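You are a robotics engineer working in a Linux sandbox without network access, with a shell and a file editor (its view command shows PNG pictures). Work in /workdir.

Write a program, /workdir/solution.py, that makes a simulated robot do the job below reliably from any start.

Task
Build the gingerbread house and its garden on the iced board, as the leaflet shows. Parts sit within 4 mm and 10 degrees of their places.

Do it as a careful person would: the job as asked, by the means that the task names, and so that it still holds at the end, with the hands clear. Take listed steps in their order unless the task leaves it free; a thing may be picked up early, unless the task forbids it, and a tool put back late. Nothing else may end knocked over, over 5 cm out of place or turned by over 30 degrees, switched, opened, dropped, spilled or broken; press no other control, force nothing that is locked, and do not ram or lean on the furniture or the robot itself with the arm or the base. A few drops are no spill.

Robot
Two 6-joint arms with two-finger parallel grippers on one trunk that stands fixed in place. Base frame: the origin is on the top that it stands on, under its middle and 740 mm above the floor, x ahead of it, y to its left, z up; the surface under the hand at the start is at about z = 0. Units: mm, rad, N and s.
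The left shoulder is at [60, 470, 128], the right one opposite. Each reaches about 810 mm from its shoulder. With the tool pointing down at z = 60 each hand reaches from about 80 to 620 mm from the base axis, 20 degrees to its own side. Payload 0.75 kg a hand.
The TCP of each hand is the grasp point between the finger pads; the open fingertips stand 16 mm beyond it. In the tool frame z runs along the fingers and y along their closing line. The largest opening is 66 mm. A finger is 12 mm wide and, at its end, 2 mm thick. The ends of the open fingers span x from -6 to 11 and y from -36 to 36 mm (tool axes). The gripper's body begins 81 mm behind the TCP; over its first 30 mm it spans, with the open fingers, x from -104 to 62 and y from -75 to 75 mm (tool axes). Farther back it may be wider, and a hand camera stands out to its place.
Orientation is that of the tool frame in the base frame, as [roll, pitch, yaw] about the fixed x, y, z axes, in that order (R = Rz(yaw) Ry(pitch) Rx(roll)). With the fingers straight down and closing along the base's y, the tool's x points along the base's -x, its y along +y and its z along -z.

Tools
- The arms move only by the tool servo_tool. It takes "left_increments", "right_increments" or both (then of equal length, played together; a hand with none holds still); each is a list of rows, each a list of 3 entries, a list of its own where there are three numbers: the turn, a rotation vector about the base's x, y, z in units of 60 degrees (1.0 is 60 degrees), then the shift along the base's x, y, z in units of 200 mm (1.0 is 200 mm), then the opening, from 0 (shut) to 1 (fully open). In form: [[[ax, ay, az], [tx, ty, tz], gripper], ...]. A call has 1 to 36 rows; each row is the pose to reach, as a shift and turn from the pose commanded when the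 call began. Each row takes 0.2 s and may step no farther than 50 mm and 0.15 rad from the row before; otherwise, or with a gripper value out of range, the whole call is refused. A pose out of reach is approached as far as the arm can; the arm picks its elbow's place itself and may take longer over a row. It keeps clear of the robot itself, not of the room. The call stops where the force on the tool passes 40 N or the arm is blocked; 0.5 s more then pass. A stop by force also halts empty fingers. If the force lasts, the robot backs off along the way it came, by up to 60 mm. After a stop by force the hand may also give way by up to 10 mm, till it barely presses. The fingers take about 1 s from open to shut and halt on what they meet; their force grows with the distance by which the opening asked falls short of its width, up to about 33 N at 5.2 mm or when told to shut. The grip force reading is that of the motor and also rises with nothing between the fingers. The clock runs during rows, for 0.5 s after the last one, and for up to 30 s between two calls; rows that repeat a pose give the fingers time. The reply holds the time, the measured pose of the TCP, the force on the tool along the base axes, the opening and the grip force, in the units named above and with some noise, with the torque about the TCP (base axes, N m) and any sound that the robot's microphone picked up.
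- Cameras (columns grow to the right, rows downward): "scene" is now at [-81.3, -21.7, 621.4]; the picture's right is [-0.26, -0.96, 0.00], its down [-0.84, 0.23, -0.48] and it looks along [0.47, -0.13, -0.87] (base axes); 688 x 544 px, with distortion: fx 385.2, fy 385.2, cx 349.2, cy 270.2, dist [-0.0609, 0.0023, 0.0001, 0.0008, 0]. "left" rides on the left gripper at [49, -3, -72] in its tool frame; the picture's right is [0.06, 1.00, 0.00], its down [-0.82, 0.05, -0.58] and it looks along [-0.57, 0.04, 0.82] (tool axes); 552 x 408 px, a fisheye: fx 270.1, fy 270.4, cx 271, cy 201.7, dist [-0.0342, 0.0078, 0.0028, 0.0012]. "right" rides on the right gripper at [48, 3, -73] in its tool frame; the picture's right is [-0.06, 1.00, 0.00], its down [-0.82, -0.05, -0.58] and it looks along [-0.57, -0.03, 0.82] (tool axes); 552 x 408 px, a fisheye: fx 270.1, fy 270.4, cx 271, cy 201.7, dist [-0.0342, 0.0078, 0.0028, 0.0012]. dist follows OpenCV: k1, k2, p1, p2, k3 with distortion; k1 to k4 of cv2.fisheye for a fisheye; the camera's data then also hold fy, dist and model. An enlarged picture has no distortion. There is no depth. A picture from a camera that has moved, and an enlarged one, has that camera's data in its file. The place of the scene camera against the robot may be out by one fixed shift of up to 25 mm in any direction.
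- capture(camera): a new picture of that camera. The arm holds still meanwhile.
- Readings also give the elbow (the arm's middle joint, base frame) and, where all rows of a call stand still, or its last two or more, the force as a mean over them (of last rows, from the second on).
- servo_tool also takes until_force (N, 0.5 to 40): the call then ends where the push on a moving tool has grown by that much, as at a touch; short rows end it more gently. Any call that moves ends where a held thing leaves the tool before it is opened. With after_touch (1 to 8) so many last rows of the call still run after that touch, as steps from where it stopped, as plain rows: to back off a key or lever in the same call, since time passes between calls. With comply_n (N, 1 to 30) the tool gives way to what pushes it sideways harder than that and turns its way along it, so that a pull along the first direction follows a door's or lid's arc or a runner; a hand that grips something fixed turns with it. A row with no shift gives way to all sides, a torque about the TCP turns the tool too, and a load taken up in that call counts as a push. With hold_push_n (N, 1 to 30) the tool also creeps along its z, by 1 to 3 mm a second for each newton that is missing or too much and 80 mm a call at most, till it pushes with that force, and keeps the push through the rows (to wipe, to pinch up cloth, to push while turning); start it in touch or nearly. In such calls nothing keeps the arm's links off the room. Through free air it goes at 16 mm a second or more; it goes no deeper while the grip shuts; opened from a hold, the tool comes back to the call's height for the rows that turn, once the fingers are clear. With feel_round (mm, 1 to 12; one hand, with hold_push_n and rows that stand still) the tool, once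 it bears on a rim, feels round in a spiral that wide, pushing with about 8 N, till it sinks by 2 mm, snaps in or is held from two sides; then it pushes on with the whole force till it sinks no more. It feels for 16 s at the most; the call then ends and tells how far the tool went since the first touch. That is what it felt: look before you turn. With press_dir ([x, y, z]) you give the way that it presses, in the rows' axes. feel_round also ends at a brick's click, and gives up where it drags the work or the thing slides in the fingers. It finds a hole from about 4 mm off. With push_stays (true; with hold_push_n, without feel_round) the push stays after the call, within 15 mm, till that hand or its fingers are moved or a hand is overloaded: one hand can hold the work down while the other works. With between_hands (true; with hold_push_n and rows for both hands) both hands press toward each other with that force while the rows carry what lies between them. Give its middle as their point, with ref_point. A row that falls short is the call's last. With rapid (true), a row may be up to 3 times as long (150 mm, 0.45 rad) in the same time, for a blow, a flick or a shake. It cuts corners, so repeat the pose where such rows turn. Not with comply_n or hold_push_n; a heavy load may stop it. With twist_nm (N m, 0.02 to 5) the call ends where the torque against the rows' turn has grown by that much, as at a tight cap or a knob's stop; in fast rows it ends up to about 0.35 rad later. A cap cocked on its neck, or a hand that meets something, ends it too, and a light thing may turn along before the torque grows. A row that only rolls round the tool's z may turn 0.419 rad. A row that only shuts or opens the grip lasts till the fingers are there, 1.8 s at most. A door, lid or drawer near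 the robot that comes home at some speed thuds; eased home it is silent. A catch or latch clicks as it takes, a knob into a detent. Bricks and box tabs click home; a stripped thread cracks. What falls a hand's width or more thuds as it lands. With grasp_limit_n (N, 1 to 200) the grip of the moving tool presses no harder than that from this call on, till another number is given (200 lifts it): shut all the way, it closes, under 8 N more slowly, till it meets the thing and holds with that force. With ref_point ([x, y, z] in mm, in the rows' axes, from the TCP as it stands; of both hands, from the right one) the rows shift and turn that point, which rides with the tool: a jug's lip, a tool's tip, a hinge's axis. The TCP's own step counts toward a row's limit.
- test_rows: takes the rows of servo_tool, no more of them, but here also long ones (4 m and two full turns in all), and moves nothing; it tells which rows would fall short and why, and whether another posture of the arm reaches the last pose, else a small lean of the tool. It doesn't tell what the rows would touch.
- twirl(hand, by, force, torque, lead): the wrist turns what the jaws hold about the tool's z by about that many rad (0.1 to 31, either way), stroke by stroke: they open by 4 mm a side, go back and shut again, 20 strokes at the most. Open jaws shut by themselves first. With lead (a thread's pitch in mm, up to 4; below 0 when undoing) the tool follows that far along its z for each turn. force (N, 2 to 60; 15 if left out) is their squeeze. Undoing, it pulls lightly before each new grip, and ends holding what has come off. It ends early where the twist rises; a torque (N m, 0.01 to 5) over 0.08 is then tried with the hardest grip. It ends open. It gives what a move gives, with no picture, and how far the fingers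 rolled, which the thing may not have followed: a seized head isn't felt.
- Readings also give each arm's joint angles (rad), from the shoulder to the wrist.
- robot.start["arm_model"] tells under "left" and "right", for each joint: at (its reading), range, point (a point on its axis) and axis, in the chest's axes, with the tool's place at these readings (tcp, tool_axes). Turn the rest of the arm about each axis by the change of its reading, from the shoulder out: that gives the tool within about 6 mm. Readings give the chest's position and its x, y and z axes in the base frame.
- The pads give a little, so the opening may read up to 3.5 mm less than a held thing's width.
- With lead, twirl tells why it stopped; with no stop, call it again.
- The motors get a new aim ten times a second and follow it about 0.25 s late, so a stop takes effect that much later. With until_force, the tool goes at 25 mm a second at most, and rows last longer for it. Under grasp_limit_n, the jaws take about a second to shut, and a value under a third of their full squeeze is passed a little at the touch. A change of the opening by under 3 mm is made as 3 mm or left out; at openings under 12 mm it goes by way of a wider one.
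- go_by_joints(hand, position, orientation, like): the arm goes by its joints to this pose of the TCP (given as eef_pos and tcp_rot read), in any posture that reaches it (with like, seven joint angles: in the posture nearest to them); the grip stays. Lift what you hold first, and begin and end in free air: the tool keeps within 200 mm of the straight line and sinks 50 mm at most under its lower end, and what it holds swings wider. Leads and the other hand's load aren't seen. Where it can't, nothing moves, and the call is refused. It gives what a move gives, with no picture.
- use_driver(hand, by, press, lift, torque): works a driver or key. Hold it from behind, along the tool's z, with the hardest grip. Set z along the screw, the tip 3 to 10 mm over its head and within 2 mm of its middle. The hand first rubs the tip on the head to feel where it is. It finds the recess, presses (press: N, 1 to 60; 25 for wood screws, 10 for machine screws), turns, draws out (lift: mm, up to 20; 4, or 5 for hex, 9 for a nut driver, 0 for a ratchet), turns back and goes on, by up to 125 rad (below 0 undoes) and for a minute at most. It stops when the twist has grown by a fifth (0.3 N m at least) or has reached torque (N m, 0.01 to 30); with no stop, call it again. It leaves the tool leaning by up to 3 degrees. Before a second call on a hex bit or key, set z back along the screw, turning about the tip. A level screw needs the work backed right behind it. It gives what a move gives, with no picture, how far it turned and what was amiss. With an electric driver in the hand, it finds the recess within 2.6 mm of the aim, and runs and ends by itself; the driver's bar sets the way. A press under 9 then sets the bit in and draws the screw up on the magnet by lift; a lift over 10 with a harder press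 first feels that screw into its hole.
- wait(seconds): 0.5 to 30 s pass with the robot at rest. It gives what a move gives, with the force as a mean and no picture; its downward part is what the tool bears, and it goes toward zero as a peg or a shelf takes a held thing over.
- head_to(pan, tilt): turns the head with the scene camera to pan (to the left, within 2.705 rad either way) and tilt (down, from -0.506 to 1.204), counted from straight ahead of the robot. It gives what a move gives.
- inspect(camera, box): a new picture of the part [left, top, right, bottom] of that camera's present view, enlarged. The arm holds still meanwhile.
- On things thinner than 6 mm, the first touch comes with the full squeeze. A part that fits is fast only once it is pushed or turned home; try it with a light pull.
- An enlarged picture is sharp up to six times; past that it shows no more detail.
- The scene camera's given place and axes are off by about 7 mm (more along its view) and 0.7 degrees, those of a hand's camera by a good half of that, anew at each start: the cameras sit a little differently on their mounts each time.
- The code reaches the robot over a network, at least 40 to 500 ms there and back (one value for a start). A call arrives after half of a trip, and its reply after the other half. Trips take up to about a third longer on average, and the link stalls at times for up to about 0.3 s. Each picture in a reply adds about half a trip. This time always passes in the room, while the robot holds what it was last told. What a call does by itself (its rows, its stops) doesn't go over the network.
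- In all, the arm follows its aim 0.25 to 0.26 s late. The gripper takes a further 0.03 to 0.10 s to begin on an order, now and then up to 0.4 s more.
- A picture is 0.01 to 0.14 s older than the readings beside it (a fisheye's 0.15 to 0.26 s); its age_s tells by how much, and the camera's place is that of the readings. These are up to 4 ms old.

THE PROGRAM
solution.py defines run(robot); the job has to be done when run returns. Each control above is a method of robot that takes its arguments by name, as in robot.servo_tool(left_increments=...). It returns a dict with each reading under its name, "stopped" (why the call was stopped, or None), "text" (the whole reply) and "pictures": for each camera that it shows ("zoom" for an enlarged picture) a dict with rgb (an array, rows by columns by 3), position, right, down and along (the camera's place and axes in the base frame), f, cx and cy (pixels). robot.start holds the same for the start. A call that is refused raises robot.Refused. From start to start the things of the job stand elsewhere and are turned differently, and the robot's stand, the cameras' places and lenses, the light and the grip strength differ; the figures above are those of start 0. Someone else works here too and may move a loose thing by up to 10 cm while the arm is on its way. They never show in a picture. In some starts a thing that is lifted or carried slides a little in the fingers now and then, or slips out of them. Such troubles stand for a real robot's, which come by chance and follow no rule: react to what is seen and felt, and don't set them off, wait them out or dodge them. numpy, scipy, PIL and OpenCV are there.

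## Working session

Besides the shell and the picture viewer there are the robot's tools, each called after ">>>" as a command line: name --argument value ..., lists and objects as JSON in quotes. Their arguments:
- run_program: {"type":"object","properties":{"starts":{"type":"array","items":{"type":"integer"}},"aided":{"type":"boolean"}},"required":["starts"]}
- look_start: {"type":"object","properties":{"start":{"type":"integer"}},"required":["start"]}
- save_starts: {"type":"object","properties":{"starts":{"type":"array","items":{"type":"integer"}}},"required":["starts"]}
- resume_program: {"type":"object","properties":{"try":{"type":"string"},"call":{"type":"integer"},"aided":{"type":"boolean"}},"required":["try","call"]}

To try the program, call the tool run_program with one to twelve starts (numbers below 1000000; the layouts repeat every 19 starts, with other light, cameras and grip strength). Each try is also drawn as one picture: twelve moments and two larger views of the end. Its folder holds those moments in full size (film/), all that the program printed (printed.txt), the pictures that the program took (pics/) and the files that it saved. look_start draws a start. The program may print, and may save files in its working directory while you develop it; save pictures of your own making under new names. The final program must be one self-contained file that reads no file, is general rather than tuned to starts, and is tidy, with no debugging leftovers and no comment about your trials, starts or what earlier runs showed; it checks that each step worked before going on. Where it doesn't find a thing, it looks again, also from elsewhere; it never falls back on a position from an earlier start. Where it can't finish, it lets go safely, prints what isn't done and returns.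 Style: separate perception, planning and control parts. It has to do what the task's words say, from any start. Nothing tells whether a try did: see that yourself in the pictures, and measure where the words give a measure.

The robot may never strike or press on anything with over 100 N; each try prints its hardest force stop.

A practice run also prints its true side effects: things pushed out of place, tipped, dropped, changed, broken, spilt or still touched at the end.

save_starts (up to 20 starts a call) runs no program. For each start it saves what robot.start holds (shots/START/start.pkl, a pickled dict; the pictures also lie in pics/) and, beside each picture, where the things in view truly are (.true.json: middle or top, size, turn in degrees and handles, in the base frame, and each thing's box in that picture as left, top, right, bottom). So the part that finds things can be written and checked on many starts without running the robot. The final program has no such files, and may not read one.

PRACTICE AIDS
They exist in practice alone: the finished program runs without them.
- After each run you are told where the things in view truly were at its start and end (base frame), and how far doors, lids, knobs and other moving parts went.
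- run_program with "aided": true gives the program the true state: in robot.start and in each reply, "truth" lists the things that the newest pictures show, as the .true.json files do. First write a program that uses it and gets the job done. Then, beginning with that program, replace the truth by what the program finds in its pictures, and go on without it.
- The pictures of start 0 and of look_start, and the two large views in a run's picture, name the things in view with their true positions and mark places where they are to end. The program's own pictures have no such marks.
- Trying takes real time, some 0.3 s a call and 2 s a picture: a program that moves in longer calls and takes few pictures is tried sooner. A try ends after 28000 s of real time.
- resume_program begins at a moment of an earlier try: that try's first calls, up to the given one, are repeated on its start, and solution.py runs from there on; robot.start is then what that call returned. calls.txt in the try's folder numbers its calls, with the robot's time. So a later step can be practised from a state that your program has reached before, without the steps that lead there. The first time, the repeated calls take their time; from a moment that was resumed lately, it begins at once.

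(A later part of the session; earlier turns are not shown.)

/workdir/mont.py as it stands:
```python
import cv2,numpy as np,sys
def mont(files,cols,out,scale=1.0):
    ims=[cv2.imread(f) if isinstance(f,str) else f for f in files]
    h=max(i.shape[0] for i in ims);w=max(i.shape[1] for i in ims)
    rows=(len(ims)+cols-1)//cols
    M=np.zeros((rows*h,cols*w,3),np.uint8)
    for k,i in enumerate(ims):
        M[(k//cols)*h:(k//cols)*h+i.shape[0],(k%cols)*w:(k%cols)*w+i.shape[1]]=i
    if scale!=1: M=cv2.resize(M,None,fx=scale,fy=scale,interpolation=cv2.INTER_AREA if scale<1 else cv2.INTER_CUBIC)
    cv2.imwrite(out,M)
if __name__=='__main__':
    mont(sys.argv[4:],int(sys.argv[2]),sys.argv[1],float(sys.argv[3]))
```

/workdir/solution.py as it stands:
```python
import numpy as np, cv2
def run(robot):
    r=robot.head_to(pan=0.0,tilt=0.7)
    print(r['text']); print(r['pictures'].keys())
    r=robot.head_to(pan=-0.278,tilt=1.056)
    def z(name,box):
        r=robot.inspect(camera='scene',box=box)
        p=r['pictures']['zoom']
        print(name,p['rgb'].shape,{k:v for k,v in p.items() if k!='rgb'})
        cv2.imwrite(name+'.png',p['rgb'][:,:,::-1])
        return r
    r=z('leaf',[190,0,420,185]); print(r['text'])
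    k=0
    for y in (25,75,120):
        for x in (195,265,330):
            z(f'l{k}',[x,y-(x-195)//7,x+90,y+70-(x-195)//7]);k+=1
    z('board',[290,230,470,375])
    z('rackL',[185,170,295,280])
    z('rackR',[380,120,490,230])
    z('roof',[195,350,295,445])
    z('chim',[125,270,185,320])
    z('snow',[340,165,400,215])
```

```bash
cd /workdir; ls runs/002_start2 runs/002_start2/*/; head -30 runs/002_start2/printed.txt | cut -c1-400; cat runs/002_start2/calls.txt; cd runs/002_start2; python3 ../../mont.py ../../v/a.png 3 1 l{0,1,2,3,4,5,6,7,8}.png;  python3 ../../mont.py ../../v/b.png 3 1 board.png rackL.png rackR.png roof.png chim.png snow.png
```

```text
runs/002_start2:
board.png
calls.txt
chim.png
film
film.png
l0.png
l1.png
l2.png
l3.png
l4.png
l5.png
l6.png
l7.png
l8.png
leaf.png
pics
printed.txt
rackL.png
rackR.png
roof.png
snow.png
solution.py

runs/002_start2/film/:
00_0s.png
01_0s.png
02_0s.png
03_5s.png
04_5s.png
05_5s.png
06_5s.png
07_5s.png
08_5s.png
09_8s.png
10_8s.png
11_8s.png

runs/002_start2/pics/:
000_left.json
000_left.png
000_right.json
000_right.png
000_scene.json
000_scene.png
003_zoom.json
003_zoom.png
004_zoom.json
004_zoom.png
005_zoom.json
005_zoom.png
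006_zoom.json
006_zoom.png
007_zoom.json
007_zoom.png
008_zoom.json
008_zoom.png
009_zoom.json
009_zoom.png
010_zoom.json
010_zoom.png
012_zoom.json
012_zoom.png
013_zoom.json
013_zoom.png
014_zoom.json
014_zoom.png
015_zoom.json
015_zoom.png
016_zoom.json
016_zoom.png
017_zoom.json
017_zoom.png
018_zoom.json
018_zoom.png
019_zoom.json
019_zoom.png
time_s: 1.4
left_eef_pos: [395.5, 469.7, 204.2]
left_tcp_rot: [3.138, -0.011, -3.142]
left_contact_force: [-0.6, -0.5, 0.0]
left_wrist_torque: [0.1, 0.11, 0.03]
left_grip_width: 66.0
left_finger_force: 0.0
left_joint angles: [0.003, -0.068, 0.0, 1.73, -0.002, 1.491, 0.003]
left_elbow: [99.1, 469.9, 430.9]
right_eef_pos: [271.8, -420.7, 337.2]
right_tcp_rot: [3.142, -0.007, -3.141]
right_contact_force: [-1.2, 0.1, -2.2]
right_wrist_torque: [-0.07, -0.01, -0.06]
right_grip_width: 66.0
right_finger_force: 0.0
right_joint angles: [0.227, -0.396, 0.0, 1.595, 0.002, 1.95, 0.227]
right_elbow: [1.0, -484.0, 428.0]
chest position: [-0.0, 0.1, 128.2]
chest axes: [[1.0, 0.0, 0.0], [0.0, 1.0, 0.0], [0.0, 0.0, 1.0]]
head pan, tilt: [0.002, 0.702]
dict_keys([])
leaf (541, 688, 3) {'position': array([-80.6, -22.5, 622.1]), 'right': array([-0.2729, -0.962 ,  0.    ]), 'down': array([-0.837 ,  0.2375, -0.4929]), 'along': array([ 0.4742, -0.1345, -0.8701]), 'f': 1033.8, 'cx': 472.6, 'cy': 776.0, 'age_s': 0.05}
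2.74 times; it has an f, cx and cy of its own
l0 (541, 688, 3) {'position': array([-80.6, -22.5, 622.1]), 'right': array([-0.2729, -0.962 ,  0.    ]), 'down': array([-0.8371,  0.2375, -0.4929]), 'along': array([ 0.4742, -0.1345, -0.8701]), 'f': 2647.9, 'cx': 1136.7, 'cy': 1790.6, 'age_s': 0.045}
l1 (541, 688, 3) {'position': array([-80.6, -22.5, 622.1]), 'right': array([-0.2729, -0.962 ,  0.    ]), 'down': array([-0.8371,  0.2375, -0.4929]), 'along': array([ 0.4742, -0.1345, -0.8701]), 'f': 2692.3, 'cx': 634.4, 'cy': 1883.5, 'age_s': 0.03}
l2 (541, 688, 3) {'position': array([-80.6, -22.5, 622.1]), 'right': array([-0.2729, -0.962 ,  0.    ]), 'down': array([-0.8371,  0.2375, -0.4929]), 'along': array([ 0.4742, -0.1345, -0.8701]), 'f': 2692.3, 'cx': 154.5, 'cy': 1950.8, 'age_s': 0.039}
l3 (541, 688, 3) {'position': array([-80.6, -22.5, 622.1]), 'right': array([-0.2729, -0.962 ,  0.    ]), 'down': array([-0.8371,  0.2375, -0.4929]), 'along': array([ 0.4742, -0.1345, -0.8701]), 'f': 2738.1, 'cx': 1155.5, 'cy': 1458.3, 'age_s': 0.024}
l4 (541, 688, 3) {'position': array([-80.6, -22.5, 622.1]), 'right': array([-0.2729, -0.962 ,  0.    ]), 'down': array([-0.8371,  0.2375, -0.4929]), 'along': array([ 0.4742, -0.1345, -0.8701]), 'f': 2778.7, 'cx': 640.0, 'cy': 1545.4, 'age_s': 0.042}
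l5 (541, 688, 3) {'position': array([-80.6, -22.5, 622.1]), 'right': array([-0.2729, -0.962 ,  0.    ]), 'down': array([-0.8371,  0.2375, -0.4929]), 'along': array([ 0.4742, -0.1345, -0.8701]), 'f': 2778.7, 'cx': 150.0, 'cy': 1613.7, 'age_s': 0.027}
l6 (541, 688, 3) {'position': array([-80.6, -22.5, 622.1]), 'right': array([-0.2729, -0.962 ,  0.    ]), 'down': array([-0.8371,  0.2375, -0.4929]), 'along': array([ 0.4742, -0.1345, -0.8701]), 'f': 2787.3, 'cx': 1164.6, 'cy': 1135.3, 'age_s': 0.036}
1 1.4 s head_to
2 2.8 s head_to
3 3.0 s inspect
4 3.3 s inspect
5 3.6 s inspect
6 4.0 s inspect
7 4.3 s inspect
8 4.6 s inspect
9 4.9 s inspect
10 5.2 s inspect
11 5.5 s inspect
12 5.9 s inspect
13 6.2 s inspect
14 6.5 s inspect
15 6.8 s inspect
16 7.1 s inspect
17 7.5 s inspect
18 7.8 s inspect
```

View /workdir/v/a.png

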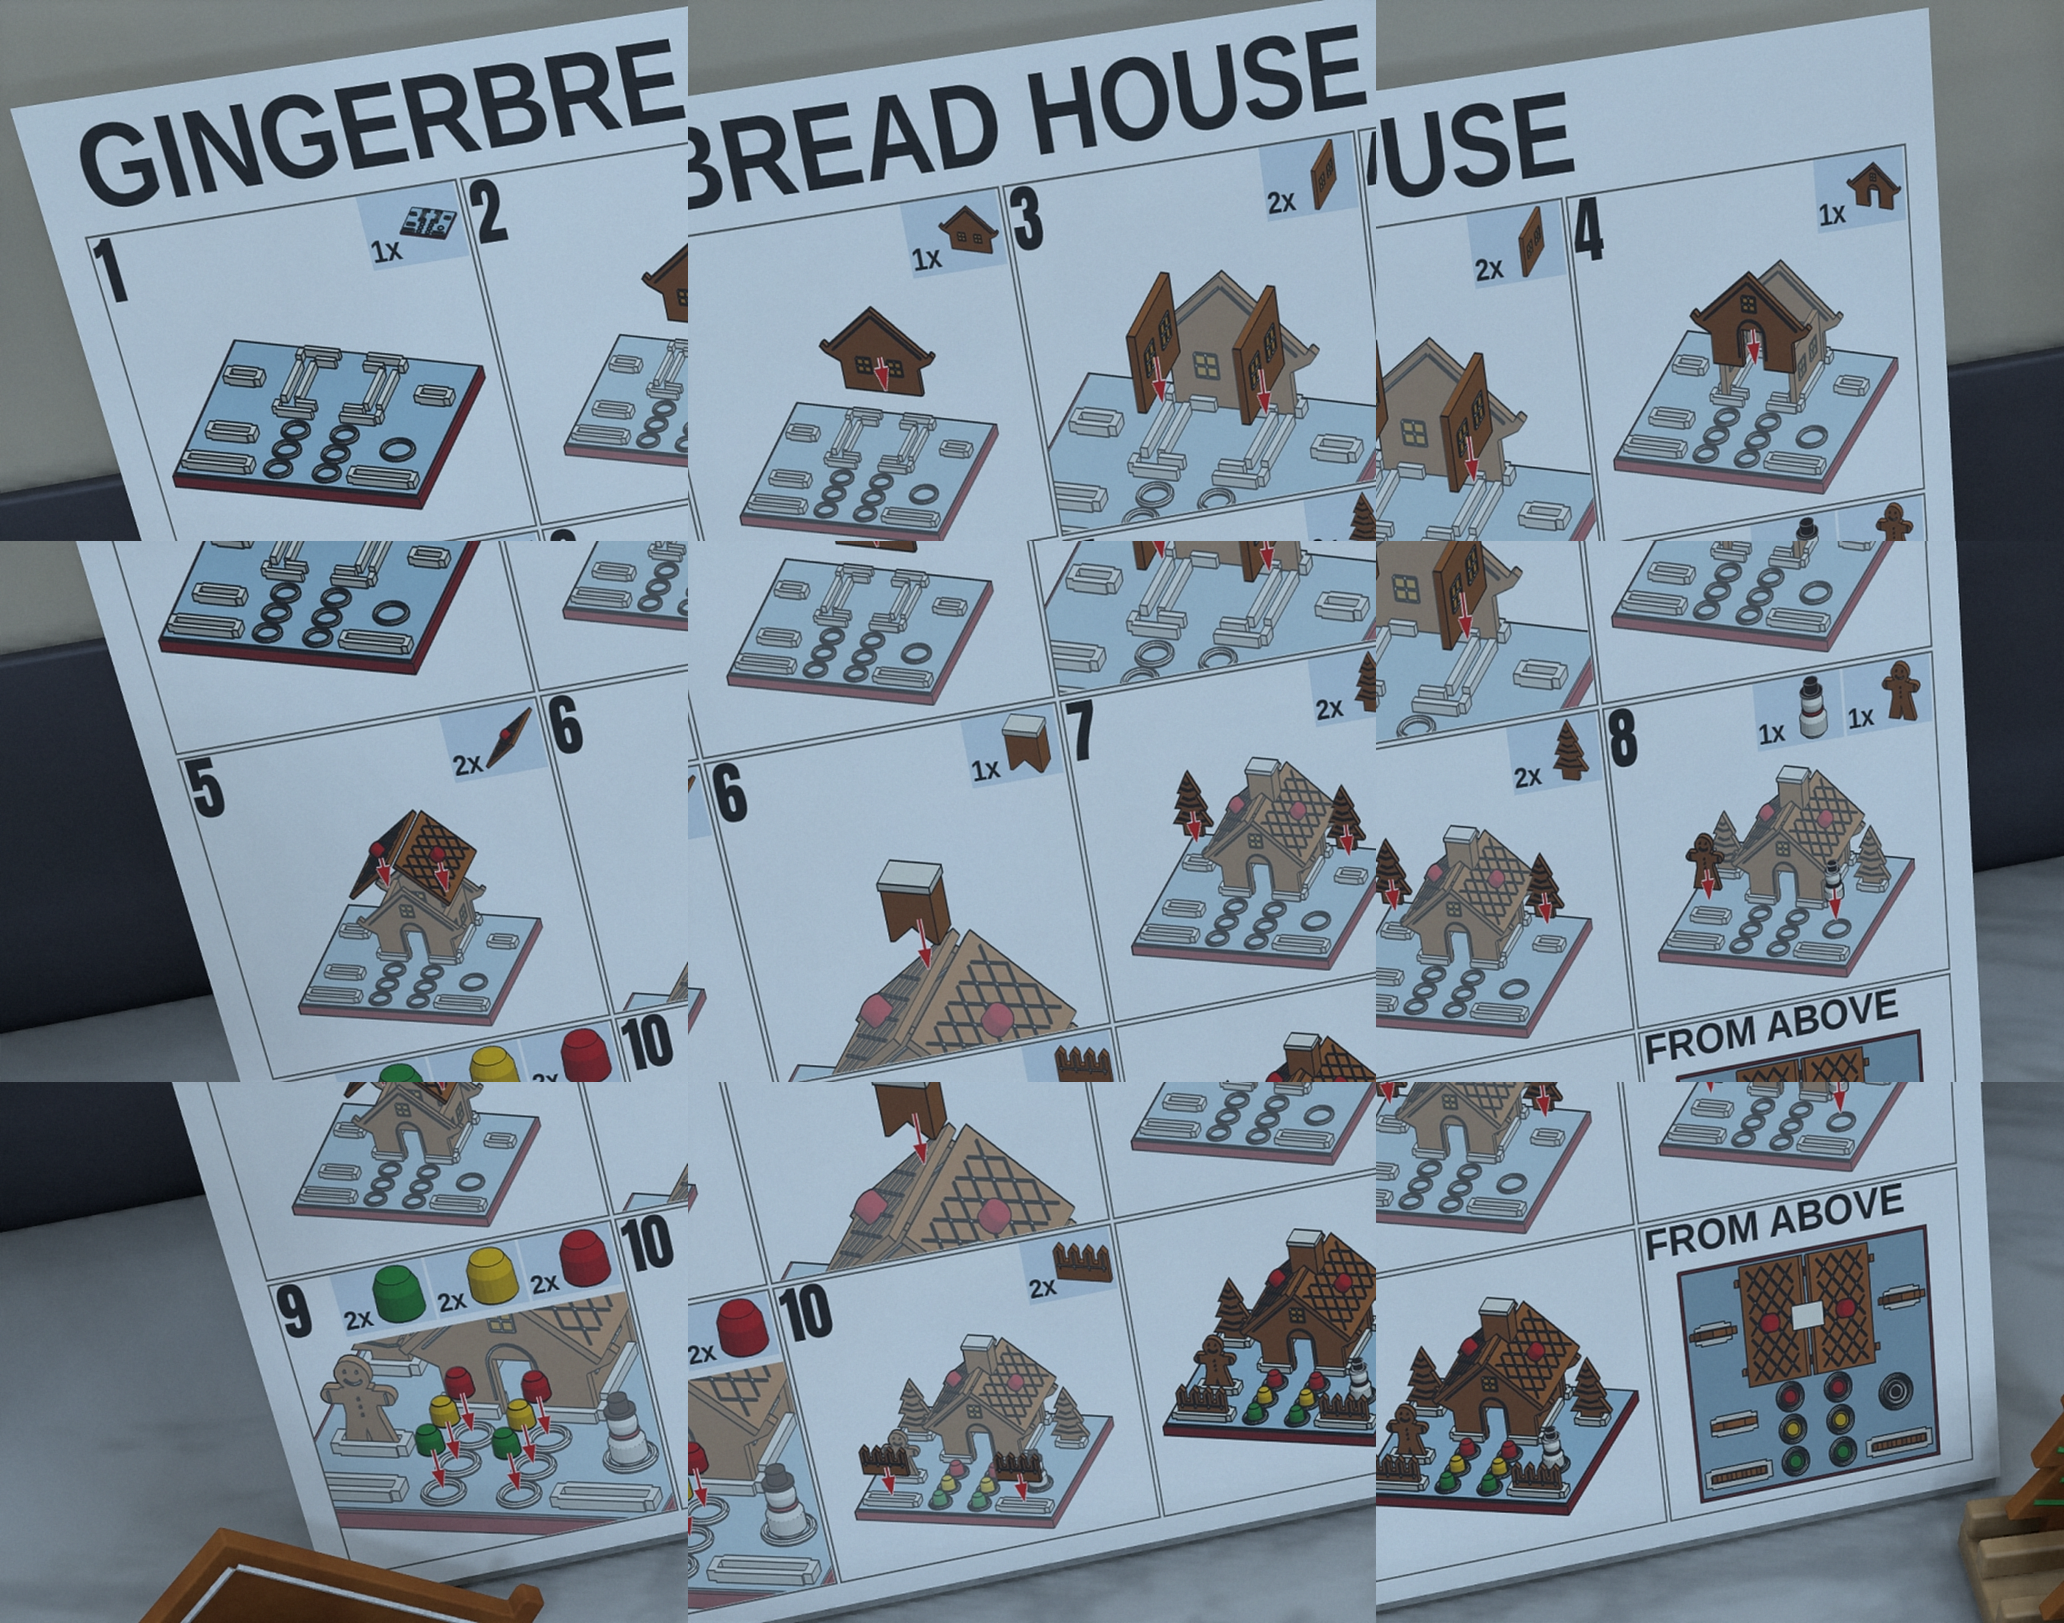

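View /workdir/v/b.png

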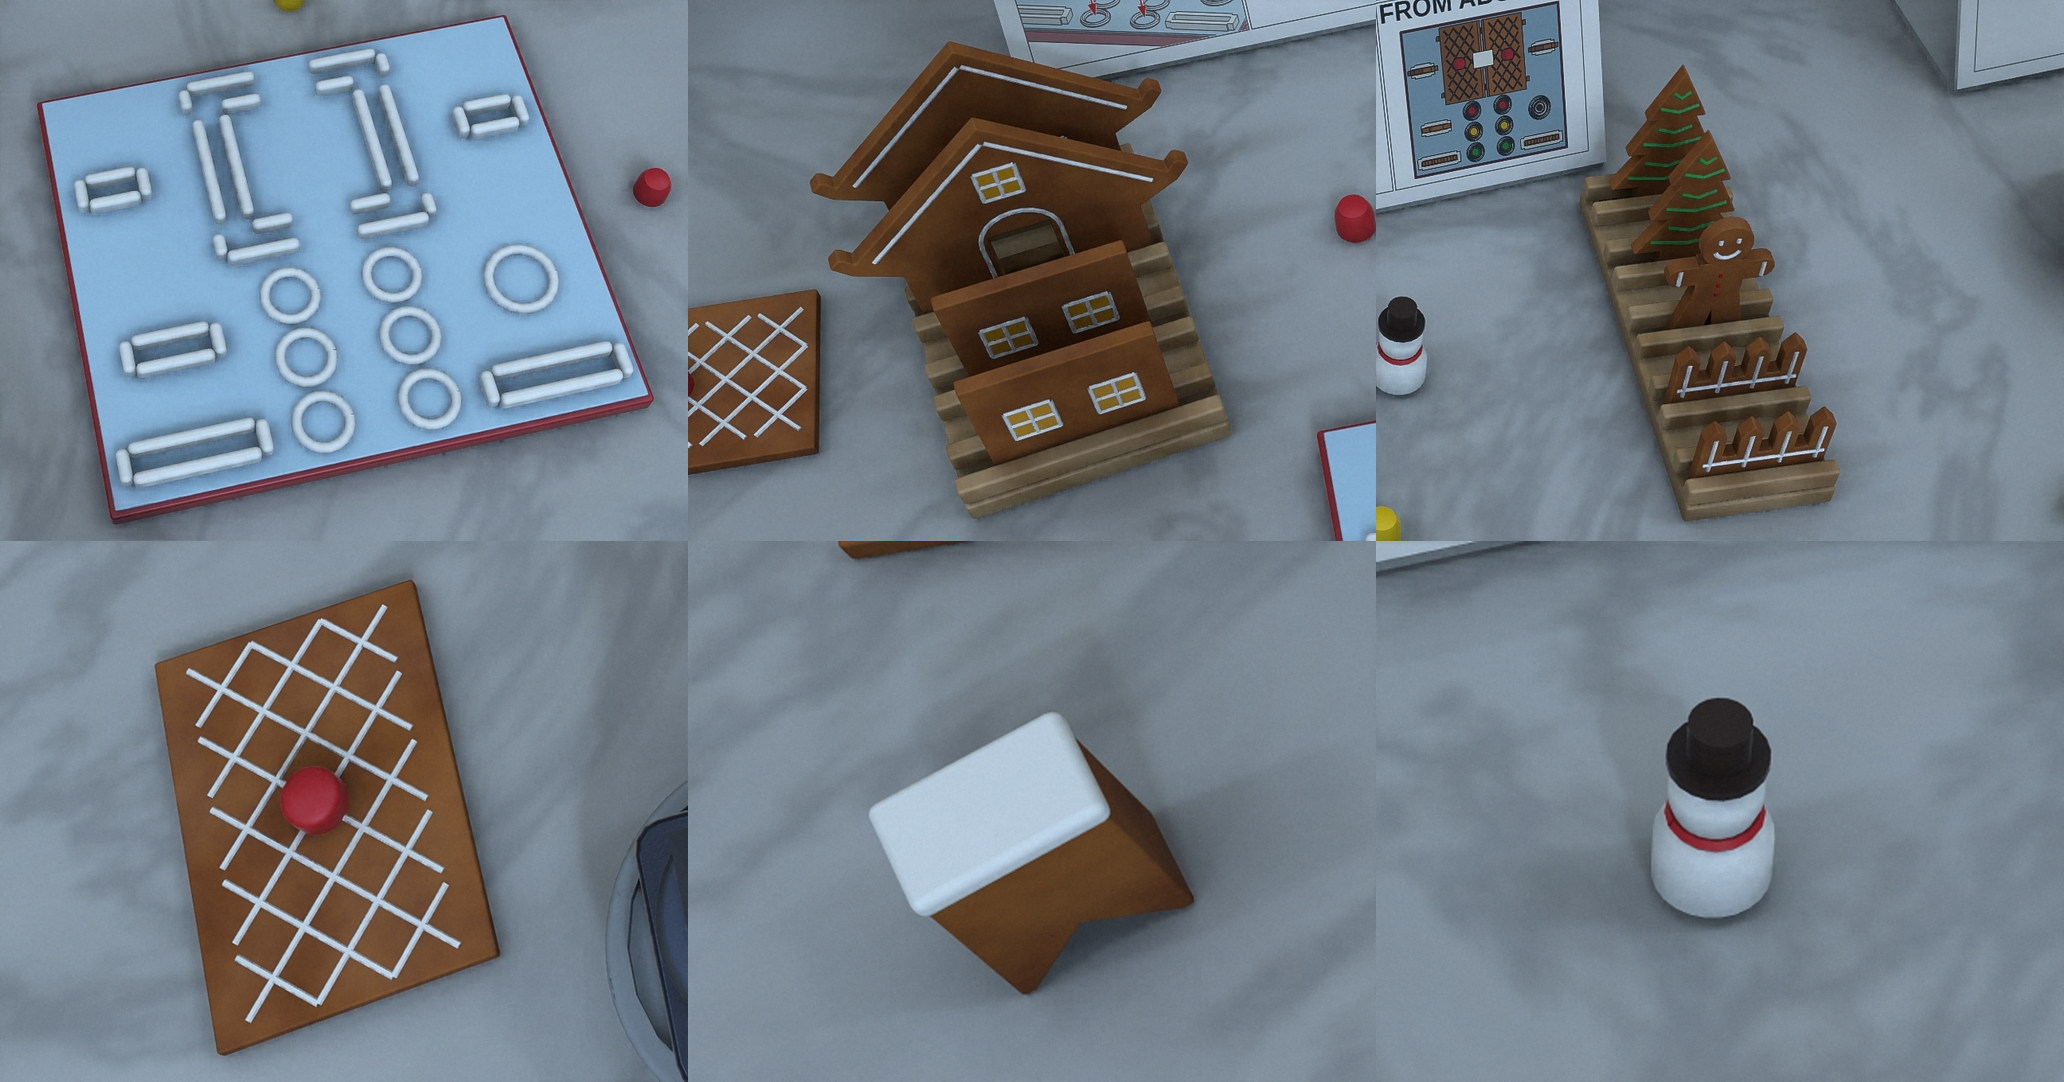

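View /workdir/runs/002_start2/film.png

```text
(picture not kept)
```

```bash
cd /workdir; mkdir -p dev; cat > dev/lib0.py <<'E'
import numpy as np, cv2, pickle, time, os
from scipy.spatial.transform import Rotation as Rot
def rv(v): return Rot.from_rotvec(v).as_matrix()
def lg(R): return Rot.from_matrix(R).as_rotvec()
def Rx(a): return rv([a,0,0])
def Ry(a): return rv([0,a,0])
def Rz(a): return rv([0,0,a])
DOWN=np.diag([-1.,1,-1])
LOG=[]
class R0:
    def __init__(s,robot):
        s.r=robot; s.last=robot.start; s.cmd={h:s.read(h) for h in('left','right')}; s.g={'left':1.,'right':1.}
        LOG.append(('start',{},robot.start,None))
    def read(s,h): return np.array(s.last[h+'_eef_pos'],float),Rot.from_euler('xyz',s.last[h+'_tcp_rot']).as_matrix()
    def call(s,name,tag=None,**k):
        t=time.time(); r=getattr(s.r,name)(**k)
        if 'left_eef_pos' in r: s.last=r
        LOG.append((name,dict(k,tag=tag,dt=time.time()-t),r,dict(s.cmd)))
        return r
    def go(s,h,p,R,g=None,step=30,hold=1,**k):
        p0,R0=s.cmd[h]; p=np.array(p,float); w=lg(R@R0.T); d=p-p0
        if g is not None: s.g[h]=g
        n=int(max(np.linalg.norm(d)/step,np.linalg.norm(w)/.12))+1
        rows=[[list(w*min(1,i/n)/np.radians(60)),list(d*min(1,i/n)/200),s.g[h]] for i in range(1,n+1+hold)]
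        s.cmd[h]=(p,R)
        r=s.call('servo_tool',**{h+'_increments':rows},**k)
        q,Q=s.read(h)
        print(h,np.round(p,1),'err',np.round(q-p,1),np.round(np.degrees(lg(Q@R.T)),2),'F',r[h+'_contact_force'],r['stopped'],list(r['pictures']))
        return r
    def save(s): pickle.dump(LOG,open('log.pkl','wb'))
E
cat dev/lib0.py > solution.py; cat >> solution.py <<'E'
def run(robot):
    print(os.getcwd(), os.path.exists('/workdir/mont.py'), os.cpu_count())
    a=R0(robot)
    r=a.go('left',[300,200,220],DOWN); print(r['text'])
    a.go('left',[200,-50,150],DOWN)
    for d in [0,0,1,2,3,4,5,6,5,4,3,2,1,0,-1,-2]:
        a.go('left',[200+d,-50,150],DOWN)
    for d in [1,2,3,4,5,6,5,4,3,2,1,0,-1,-2]:
        a.go('left',[198,-50,150+d],DOWN)
    for d in [1,2,3,2,1,0,-1,-2]:
        a.go('left',[198,-50,148],Ry(np.radians(d))@DOWN)
    r=a.call('wait',seconds=5); print(a.read('left')[0])
    a.call('capture',camera='left')
    r=a.call('inspect',camera='left',box=[138,0,414,204]); print(r['text'],{k:v for k,v in r['pictures']['zoom'].items() if k!='rgb'})
    r=a.call('inspect',camera='left',box=[0,0,552,408]); print(r['text'],{k:v for k,v in r['pictures']['zoom'].items() if k!='rgb'})
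    a.call('capture',camera='scene')
    print([(l[0],round(l[1].get('dt',0),2)) for l in LOG])
    a.save()
E
```

```text
(no output)
```

>>> run_program --starts '[2]'

```text
start 2: the program ran to its end; ended at 54 s after 45 calls; force stops 0; side effects: none; picture: runs/003_start2/film.png
truly, at the start (base frame, mm): iced cake board middle [194.0, -145.0, 11.0], turned -93.0 degrees; window gable middle [463.0, 84.0, 62.0], turned -84.0 degrees; door gable middle [422.0, 79.0, 62.0], turned -84.0 degrees; gingerbread wall middle [338.0, 70.0, 40.0], turned -84.0 degrees; gingerbread wall middle [380.0, 75.0, 40.0], turned -84.0 degrees; gingerbread roof middle [413.0, 237.0, 10.0], turned -5.0 degrees; gingerbread roof middle [78.0, 129.0, 10.0], turned -86.0 degrees; gingerbread chimney middle [293.0, 258.0, 20.0], turned -70.0 degrees; gingerbread tree middle [459.0, -352.0, 50.0], turned -96.0 degrees; gingerbread tree middle [501.0, -356.0, 50.0], turned -96.0 degrees; gingerbread man middle [418.0, -347.0, 44.0], turned -96.0 degrees; sugar snowman middle [436.0, -206.0, 24.0], turned 97.0 degrees; gingerbread fence middle [334.0, -338.0, 29.0], turned -96.0 degrees; gingerbread fence middle [376.0, -343.0, 29.0], turned -96.0 degrees; red gumdrop middle [182.0, -319.0, 9.0], turned -10.0 degrees; red gumdrop middle [422.0, -58.0, 9.0], turned -92.0 degrees
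truly, at the end (base frame, mm): iced cake board middle [194.0, -145.0, 11.0], turned -93.0 degrees; window gable middle [463.0, 84.0, 62.0], turned -84.0 degrees; door gable middle [422.0, 79.0, 62.0], turned -84.0 degrees; gingerbread wall middle [338.0, 70.0, 40.0], turned -84.0 degrees; gingerbread wall middle [380.0, 75.0, 40.0], turned -84.0 degrees; gingerbread roof middle [413.0, 237.0, 10.0], turned -5.0 degrees; gingerbread roof middle [78.0, 129.0, 10.0], turned -86.0 degrees; gingerbread chimney middle [293.0, 258.0, 20.0], turned -70.0 degrees; gingerbread tree middle [459.0, -352.0, 50.0], turned -96.0 degrees; gingerbread tree middle [501.0, -356.0, 50.0], turned -96.0 degrees; gingerbread man middle [418.0, -347.0, 44.0], turned -96.0 degrees; sugar snowman middle [436.0, -206.0, 24.0], turned 97.0 degrees; gingerbread fence middle [334.0, -338.0, 29.0], turned -96.0 degrees; gingerbread fence middle [376.0, -343.0, 29.0], turned -96.0 degrees; red gumdrop middle [182.0, -319.0, 9.0], turned -10.0 degrees; red gumdrop middle [422.0, -58.0, 9.0], turned -92.0 degrees
] F [2.6, -9.2, 3.7] None []
left [198. -50. 149.] err [  0.6   0.8 -10.1] [ 1.7  -0.29 -0.03] F [3.0, -9.5, 3.3] None []
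left [198. -50. 148.] err [ 0.1  0.8 -9.1] [ 1.7  -0.29 -0.03] F [0.4, 0.0, 0.0] None []
left [198. -50. 148.] err [-2.1  0.9 -6.5] [ 1.69 -0.6  -0.11] F [-3.2, 12.6, -3.8] None []
left [198. -50. 148.] err [-2.5 -0.2 -2.6] [ 1.12 -0.8  -0.12] F [-3.1, 13.5, -3.3] None []
left [198. -50. 148.] err [-2.3  0.6 -2.3] [ 1.29 -0.77 -0.15] F [-4.0, 14.5, -5.2] None []
left [198. -50. 148.] err [-0.1  0.7 -8.3] [ 1.47 -0.34 -0.07] F [2.9, -8.8, 3.8] None []
left [198. -50. 148.] err [  0.4   0.4 -10.9] [ 1.7  -0.31 -0.  ] F [1.3, -4.8, 0.8] None []
left [198. -50. 148.] err [  0.6   0.2 -11. ] [ 1.87 -0.4  -0.08] F [1.3, -7.8, 3.1] None []
left [198. -50. 148.] err [  0.7  -0.1 -14.9] [ 2.1  -0.09 -0.17] F [3.7, -12.7, 2.3] None []
left [198. -50. 148.] err [  1.2   0.3 -16.7] [ 2.5   0.1  -0.18] F [4.2, -12.5, 3.5] None []
[198.7 -49.4 131.6]
1.37 times; it has an f, cx and cy of its own {'position': array([148.9, -54.9, 202.3]), 'right': array([-0.0565,  0.9975,  0.0413]), 'down': array([0.7971, 0.0202, 0.6035]), 'along': array([ 0.6012,  0.067 , -0.7963]), 'f': 368.9, 'cx': 262.8, 'cy': 477.8, 'age_s': 0.187}
0.48 times; it has an f, cx and cy of its own {'position': array([148.8, -54.9, 202.4]), 'right': array([-0.0565,  0.9975,  0.0413]), 'down': array([0.7971, 0.0202, 0.6035]), 'along': array([ 0.6013,  0.067 , -0.7963]), 'f': 128.7, 'cx': 275.8, 'cy': 275.8, 'age_s': 0.186}
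[('start', 0), ('servo_tool', 2.47), ('servo_tool', 2.4), ('servo_tool', 1.81), ('servo_tool', 0.74), ('servo_tool', 0.8), ('servo_tool', 0.88), ('servo_tool', 0.93), ('servo_tool', 1.66), ('servo_tool', 0.77), ('servo_tool', 0.67), ('servo_tool', 0.82), ('servo_tool', 0.81), ('servo_tool', 1.46), ('servo_tool', 0.81), ('servo_tool', 0.73), ('servo_tool', 0.69), ('servo_tool', 0.73), ('servo_tool', 1.42), ('servo_tool', 0.65), ('servo_tool', 0.73), ('servo_tool', 0.89), ('servo_tool', 0.79), ('servo_tool', 1.8), ('servo_tool', 0.84), ('servo_tool', 0.67), ('servo_tool', 0.64), ('servo_tool', 0.63), ('servo_tool', 1.42), ('servo_tool', 0.63), ('servo_tool', 0.62), ('servo_tool', 0.61), ('servo_tool', 0.61), ('servo_tool', 1.4), ('servo_tool', 0.64), ('servo_tool', 0.65), ('servo_tool', 0.62), ('servo_tool', 0.6), ('servo_tool', 1.35), ('servo_tool', 0.62), ('servo_tool', 0.6), ('wait', 2.42), ('capture', 1.76), ('inspect', 1.02), ('inspect', 1.07), ('capture', 1.14)]
```

```bash
cd /workdir; d=$(ls -d runs/* | tail -1); echo $d; cat $d/printed.txt | cut -c1-900; ls $d/pics
```

```text
runs/003_start2
/workdir/runs/003_start2 True 2
left [300. 200. 220.] err [-0.5  1.2  1. ] [ 0.44 -0.29  0.09] F [-4.1, 5.8, -4.2] None []
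time_s: 2.8
left_eef_pos: [299.5, 201.2, 221.0]
left_tcp_rot: [3.134, 0.005, -3.14]
left_contact_force: [-4.1, 5.8, -4.2]
left_wrist_torque: [-0.15, -0.11, -0.02]
left_grip_width: 66.0
left_finger_force: 0.1
left_joint angles: [0.846, 0.003, 0.0, 1.592, -0.007, 1.55, 0.848]
left_elbow: [100.0, 425.1, 428.1]
right_eef_pos: [271.8, -420.7, 337.3]
right_tcp_rot: [-3.141, -0.005, -3.142]
right_contact_force: [-1.4, 0.5, -0.8]
right_wrist_torque: [-0.08, 0.02, -0.03]
right_grip_width: 66.0
right_finger_force: 0.1
right_joint angles: [0.227, -0.396, 0.0, 1.593, 0.002, 1.95, 0.225]
right_elbow: [1.0, -484.0, 428.0]
left joints allow a turn about the tool's z of: [3.84, -2.094]
chest position: [-0.0, 0.1, 128.2]
chest axes: [[1.0, 0.0, 0.0], [0.0, 1.0, 0.0], [0.0, 0.0, 1.0]]
head pan, tilt: [-0.278, 1.056]
left [200. -50. 150.] err [ 0.9  1.8 -0.5] [ 0.66 -0.52 -0.03] F [-3.3, 14.6, -4.2] None []
left [200. -50. 150.] err [ 0.9  1.7 -0.3] [ 0.66 -0.52 -0.03] F [-3.8, 13.7, -4.5] None []
left [200. -50. 150.] err [ 0.8  1.5 -0.2] [ 0.66 -0.52 -0.03] F [-2.9, 12.4, -3.5] None []
left [201. -50. 150.] err [0.  0.9 0.1] [ 0.66 -0.52 -0.03] F [-3.9, 14.2, -5.0] None []
left [202. -50. 150.] err [-0.5  0.8  0.1] [ 0.66 -0.52  0.09] F [-2.6, 6.7, -1.9] None []
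left [203. -50. 150.] err [-1.4  0.8  0. ] [ 0.66 -0.52  0.09] F [-2.1, 6.6, -1.4] None []
left [204. -50. 150.] err [-2.1  0.6 -1.5] [ 0.89 -0.51  0.1 ] F [-3.4, 12.8, -2.7] None []
left [205. -50. 150.] err [-2.1  0.  -2.2] [ 0.78 -0.52  0.09] F [-4.3, 14.2, -4.7] None []
left [206. -50. 150.] err [-2.3 -0.1 -2.2] [ 0.78 -0.52  0.09] F [-1.1, 1.3, -0.1] None []
left [205. -50. 150.] err [-1.2 -0.1 -2.4] [ 0.78 -0.52  0.09] F [-0.3, 0.3, 0.5] None []
left [204. -50. 150.] err [-0.2 -0.1 -2.6] [ 0.78 -0.52  0.09] F [-0.7, 5.6, -0.7] None []
left [203. -50. 150.] err [ 0.9 -0.1 -2.7] [ 0.78 -0.52  0.09] F [-0.9, 5.7, -0.1] None []
left [202. -50. 150.] err [ 1.8  0.  -4. ] [ 0.89 -0.51  0.1 ] F [1.8, -6.5, 4.3] None []
left [201. -50. 150.] err [ 1.5 -0.2 -4.1] [ 0.89 -0.51  0.1 ] F [0.0, 2.1, -0.3] None []
left [200. -50. 150.] err [ 1.2 -0.7 -4.2] [ 0.89 -0.52 -0.02] F [1.1, -0.6, 1.0] None []
left [199. -50. 150.] err [ 2.1 -0.7 -4.4] [ 1.01 -0.52 -0.02] F [1.1, -5.2, 3.1] None []
left [198. -50. 150.] err [  2.6   0.6 -10.9] [ 1.47 -0.29  0.04] F [3.3, -10.9, 5.0] None []
left [198. -50. 151.] err [  2.5   0.7 -11.9] [ 1.47 -0.29  0.04] F [0.4, -1.3, -0.8] None []
left [198. -50. 152.] err [  1.8   1.2 -12.8] [ 1.7  -0.29 -0.02] F [-1.5, 4.8, -2.7] None []
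left [198. -50. 153.] err [ 2.1  1.5 -9. ] [ 1.58 -0.29 -0.02] F [-2.6, 10.8, -3.6] None []
left [198. -50. 154.] err [ 1.8  1.5 -8.1] [ 1.52 -0.29 -0.02] F [-3.1, 10.9, -4.3] None []
left [198. -50. 155.] err [ 1.9  1.  -6.2] [ 1.41 -0.4  -0.02] F [-3.1, 12.6, -4.6] None []
left [198. -50. 156.] err [ 1.9  0.9 -5. ] [ 1.29 -0.4  -0.02] F [-3.4, 13.2, -3.5] None []
left [198. -50. 155.] err [ 1.4  0.6 -3.9] [ 1.18 -0.4   0.04] F [-0.3, 1.6, 0.3] None []
left [198. -50. 154.] err [ 1.5  0.  -3. ] [ 1.01 -0.52 -0.03] F [0.5, -1.3, 2.5] None []
left [198. -50. 153.] err [ 1.3  0.  -4.9] [ 1.12 -0.52 -0.03] F [2.3, -6.3, 3.3] None []
left [198. -50. 152.] err [ 1.3  0.7 -8.2] [ 1.47 -0.4  -0.03] F [2.4, -9.2, 3.7] None []
left [198. -50. 151.] err [ 1.2  0.8 -7.5] [ 1.47 -0.4  -0.03] F [2.7, -7.7, 2.6] None []
left [198. -50. 150.] err [ 1.1  0.8 -8.6] [ 1.58 -0.29 -0.03] F [2.6, -9.2, 3.7] None []
left [198. -50. 149.] err [  0.6   0.8 -10.1] [ 1.7  -0.29 -0.03] F [3.0, -9.5, 3.3] None []
left [198. -50. 148.] err [ 0.1  0.8 -9.1] [ 1.7  -0.29 -0.03] F [0.4, 0.0, 0.0] None []
left [198. -50. 148.] err [-2.1  0.9 -6.5] [ 1.69 -0.6  -0.11] F [-3.2, 12.6, -3.8] None []
left [198. -50. 148.] err [-2.5 -0.2 -2.6] [ 1.12 -0.8  -0.12] F [-3.1, 13.5, -3.3] None []
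left [198. -50. 148.] err [-2.3  0.6 -2.3] [ 1.29 -0.77 -0.15] F [-4.0, 14.5, -5.2] None []
left [198. -50. 148.] err [-0.1  0.7 -8.3] [ 1.47 -0.34 -0.07] F [2.9, -8.8, 3.8] None []
left [198. -50. 148.] err [  0.4   0.4 -10.9] [ 1.7  -0.31 -0.  ] F [1.3, -4.8, 0.8] None []
left [198. -50. 148.] err [  0.6   0.2 -11. ] [ 1.87 -0.4  -0.08] F [1.3, -7.8, 3.1] None []
left [198. -50. 148.] err [  0.7  -0.1 -14.9] [ 2.1  -0.09 -0.17] F [3.7, -12.7, 2.3] None []
left [198. -50. 148.] err [  1.2   0.3 -16.7] [ 2.5   0.1  -0.18] F [4.2, -12.5, 3.5] None []
[198.7 -49.4 131.6]
1.37 times; it has an f, cx and cy of its own {'position': array([148.9, -54.9, 202.3]), 'right': array([-0.0565,  0.9975,  0.0413]), 'down': array([0.7971, 0.0202, 0.6035]), 'along': array([ 0.6012,  0.067 , -0.7963]), 'f': 368.9, 'cx': 262.8, 'cy': 477.8, 'age_s': 0.187}
0.48 times; it has an f, cx and cy of its own {'position': array([148.8, -54.9, 202.4]), 'right': array([-0.0565,  0.9975,  0.0413]), 'down': array([0.7971, 0.0202, 0.6035]), 'along': array([ 0.6013,  0.067 , -0.7963]), 'f': 128.7, 'cx': 275.8, 'cy': 275.8, 'age_s': 0.186}
[('start', 0), ('servo_tool', 2.47), ('servo_tool', 2.4), ('servo_tool', 1.81), ('servo_tool', 0.74), ('servo_tool', 0.8), ('servo_tool', 0.88), ('servo_tool', 0.93), ('servo_tool', 1.66), ('servo_tool', 0.77), ('servo_tool', 0.67), ('servo_tool', 0.82), ('servo_tool', 0.81), ('servo_tool', 1.46), ('servo_tool', 0.81), ('servo_tool', 0.73), ('servo_tool', 0.69), ('servo_tool', 0.73), ('servo_tool', 1.42), ('servo_tool', 0.65), ('servo_tool', 0.73), ('servo_tool', 0.89), ('servo_tool', 0.79), ('servo_tool', 1.8), ('servo_tool', 0.84), ('servo_tool', 0.67), ('servo_tool', 0.64), ('servo_tool', 0.63), ('servo_tool', 1.42), ('servo_tool', 0.63), ('servo_tool', 0.62), ('servo_tool',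 0.61), ('servo_tool', 0.61), ('servo_tool', 1.4), ('servo_tool', 0.64), ('servo_tool', 0.65), ('servo_tool', 0.62), ('servo_tool', 0.6), ('servo_tool', 1.35), ('servo_tool', 0.62), ('servo_tool', 0.6), ('wait', 2.
000_left.json
000_left.png
000_right.json
000_right.png
000_scene.json
000_scene.png
051_left.json
051_left.png
052_zoom.json
052_zoom.png
053_zoom.json
053_zoom.png
054_scene.json
054_scene.png
```

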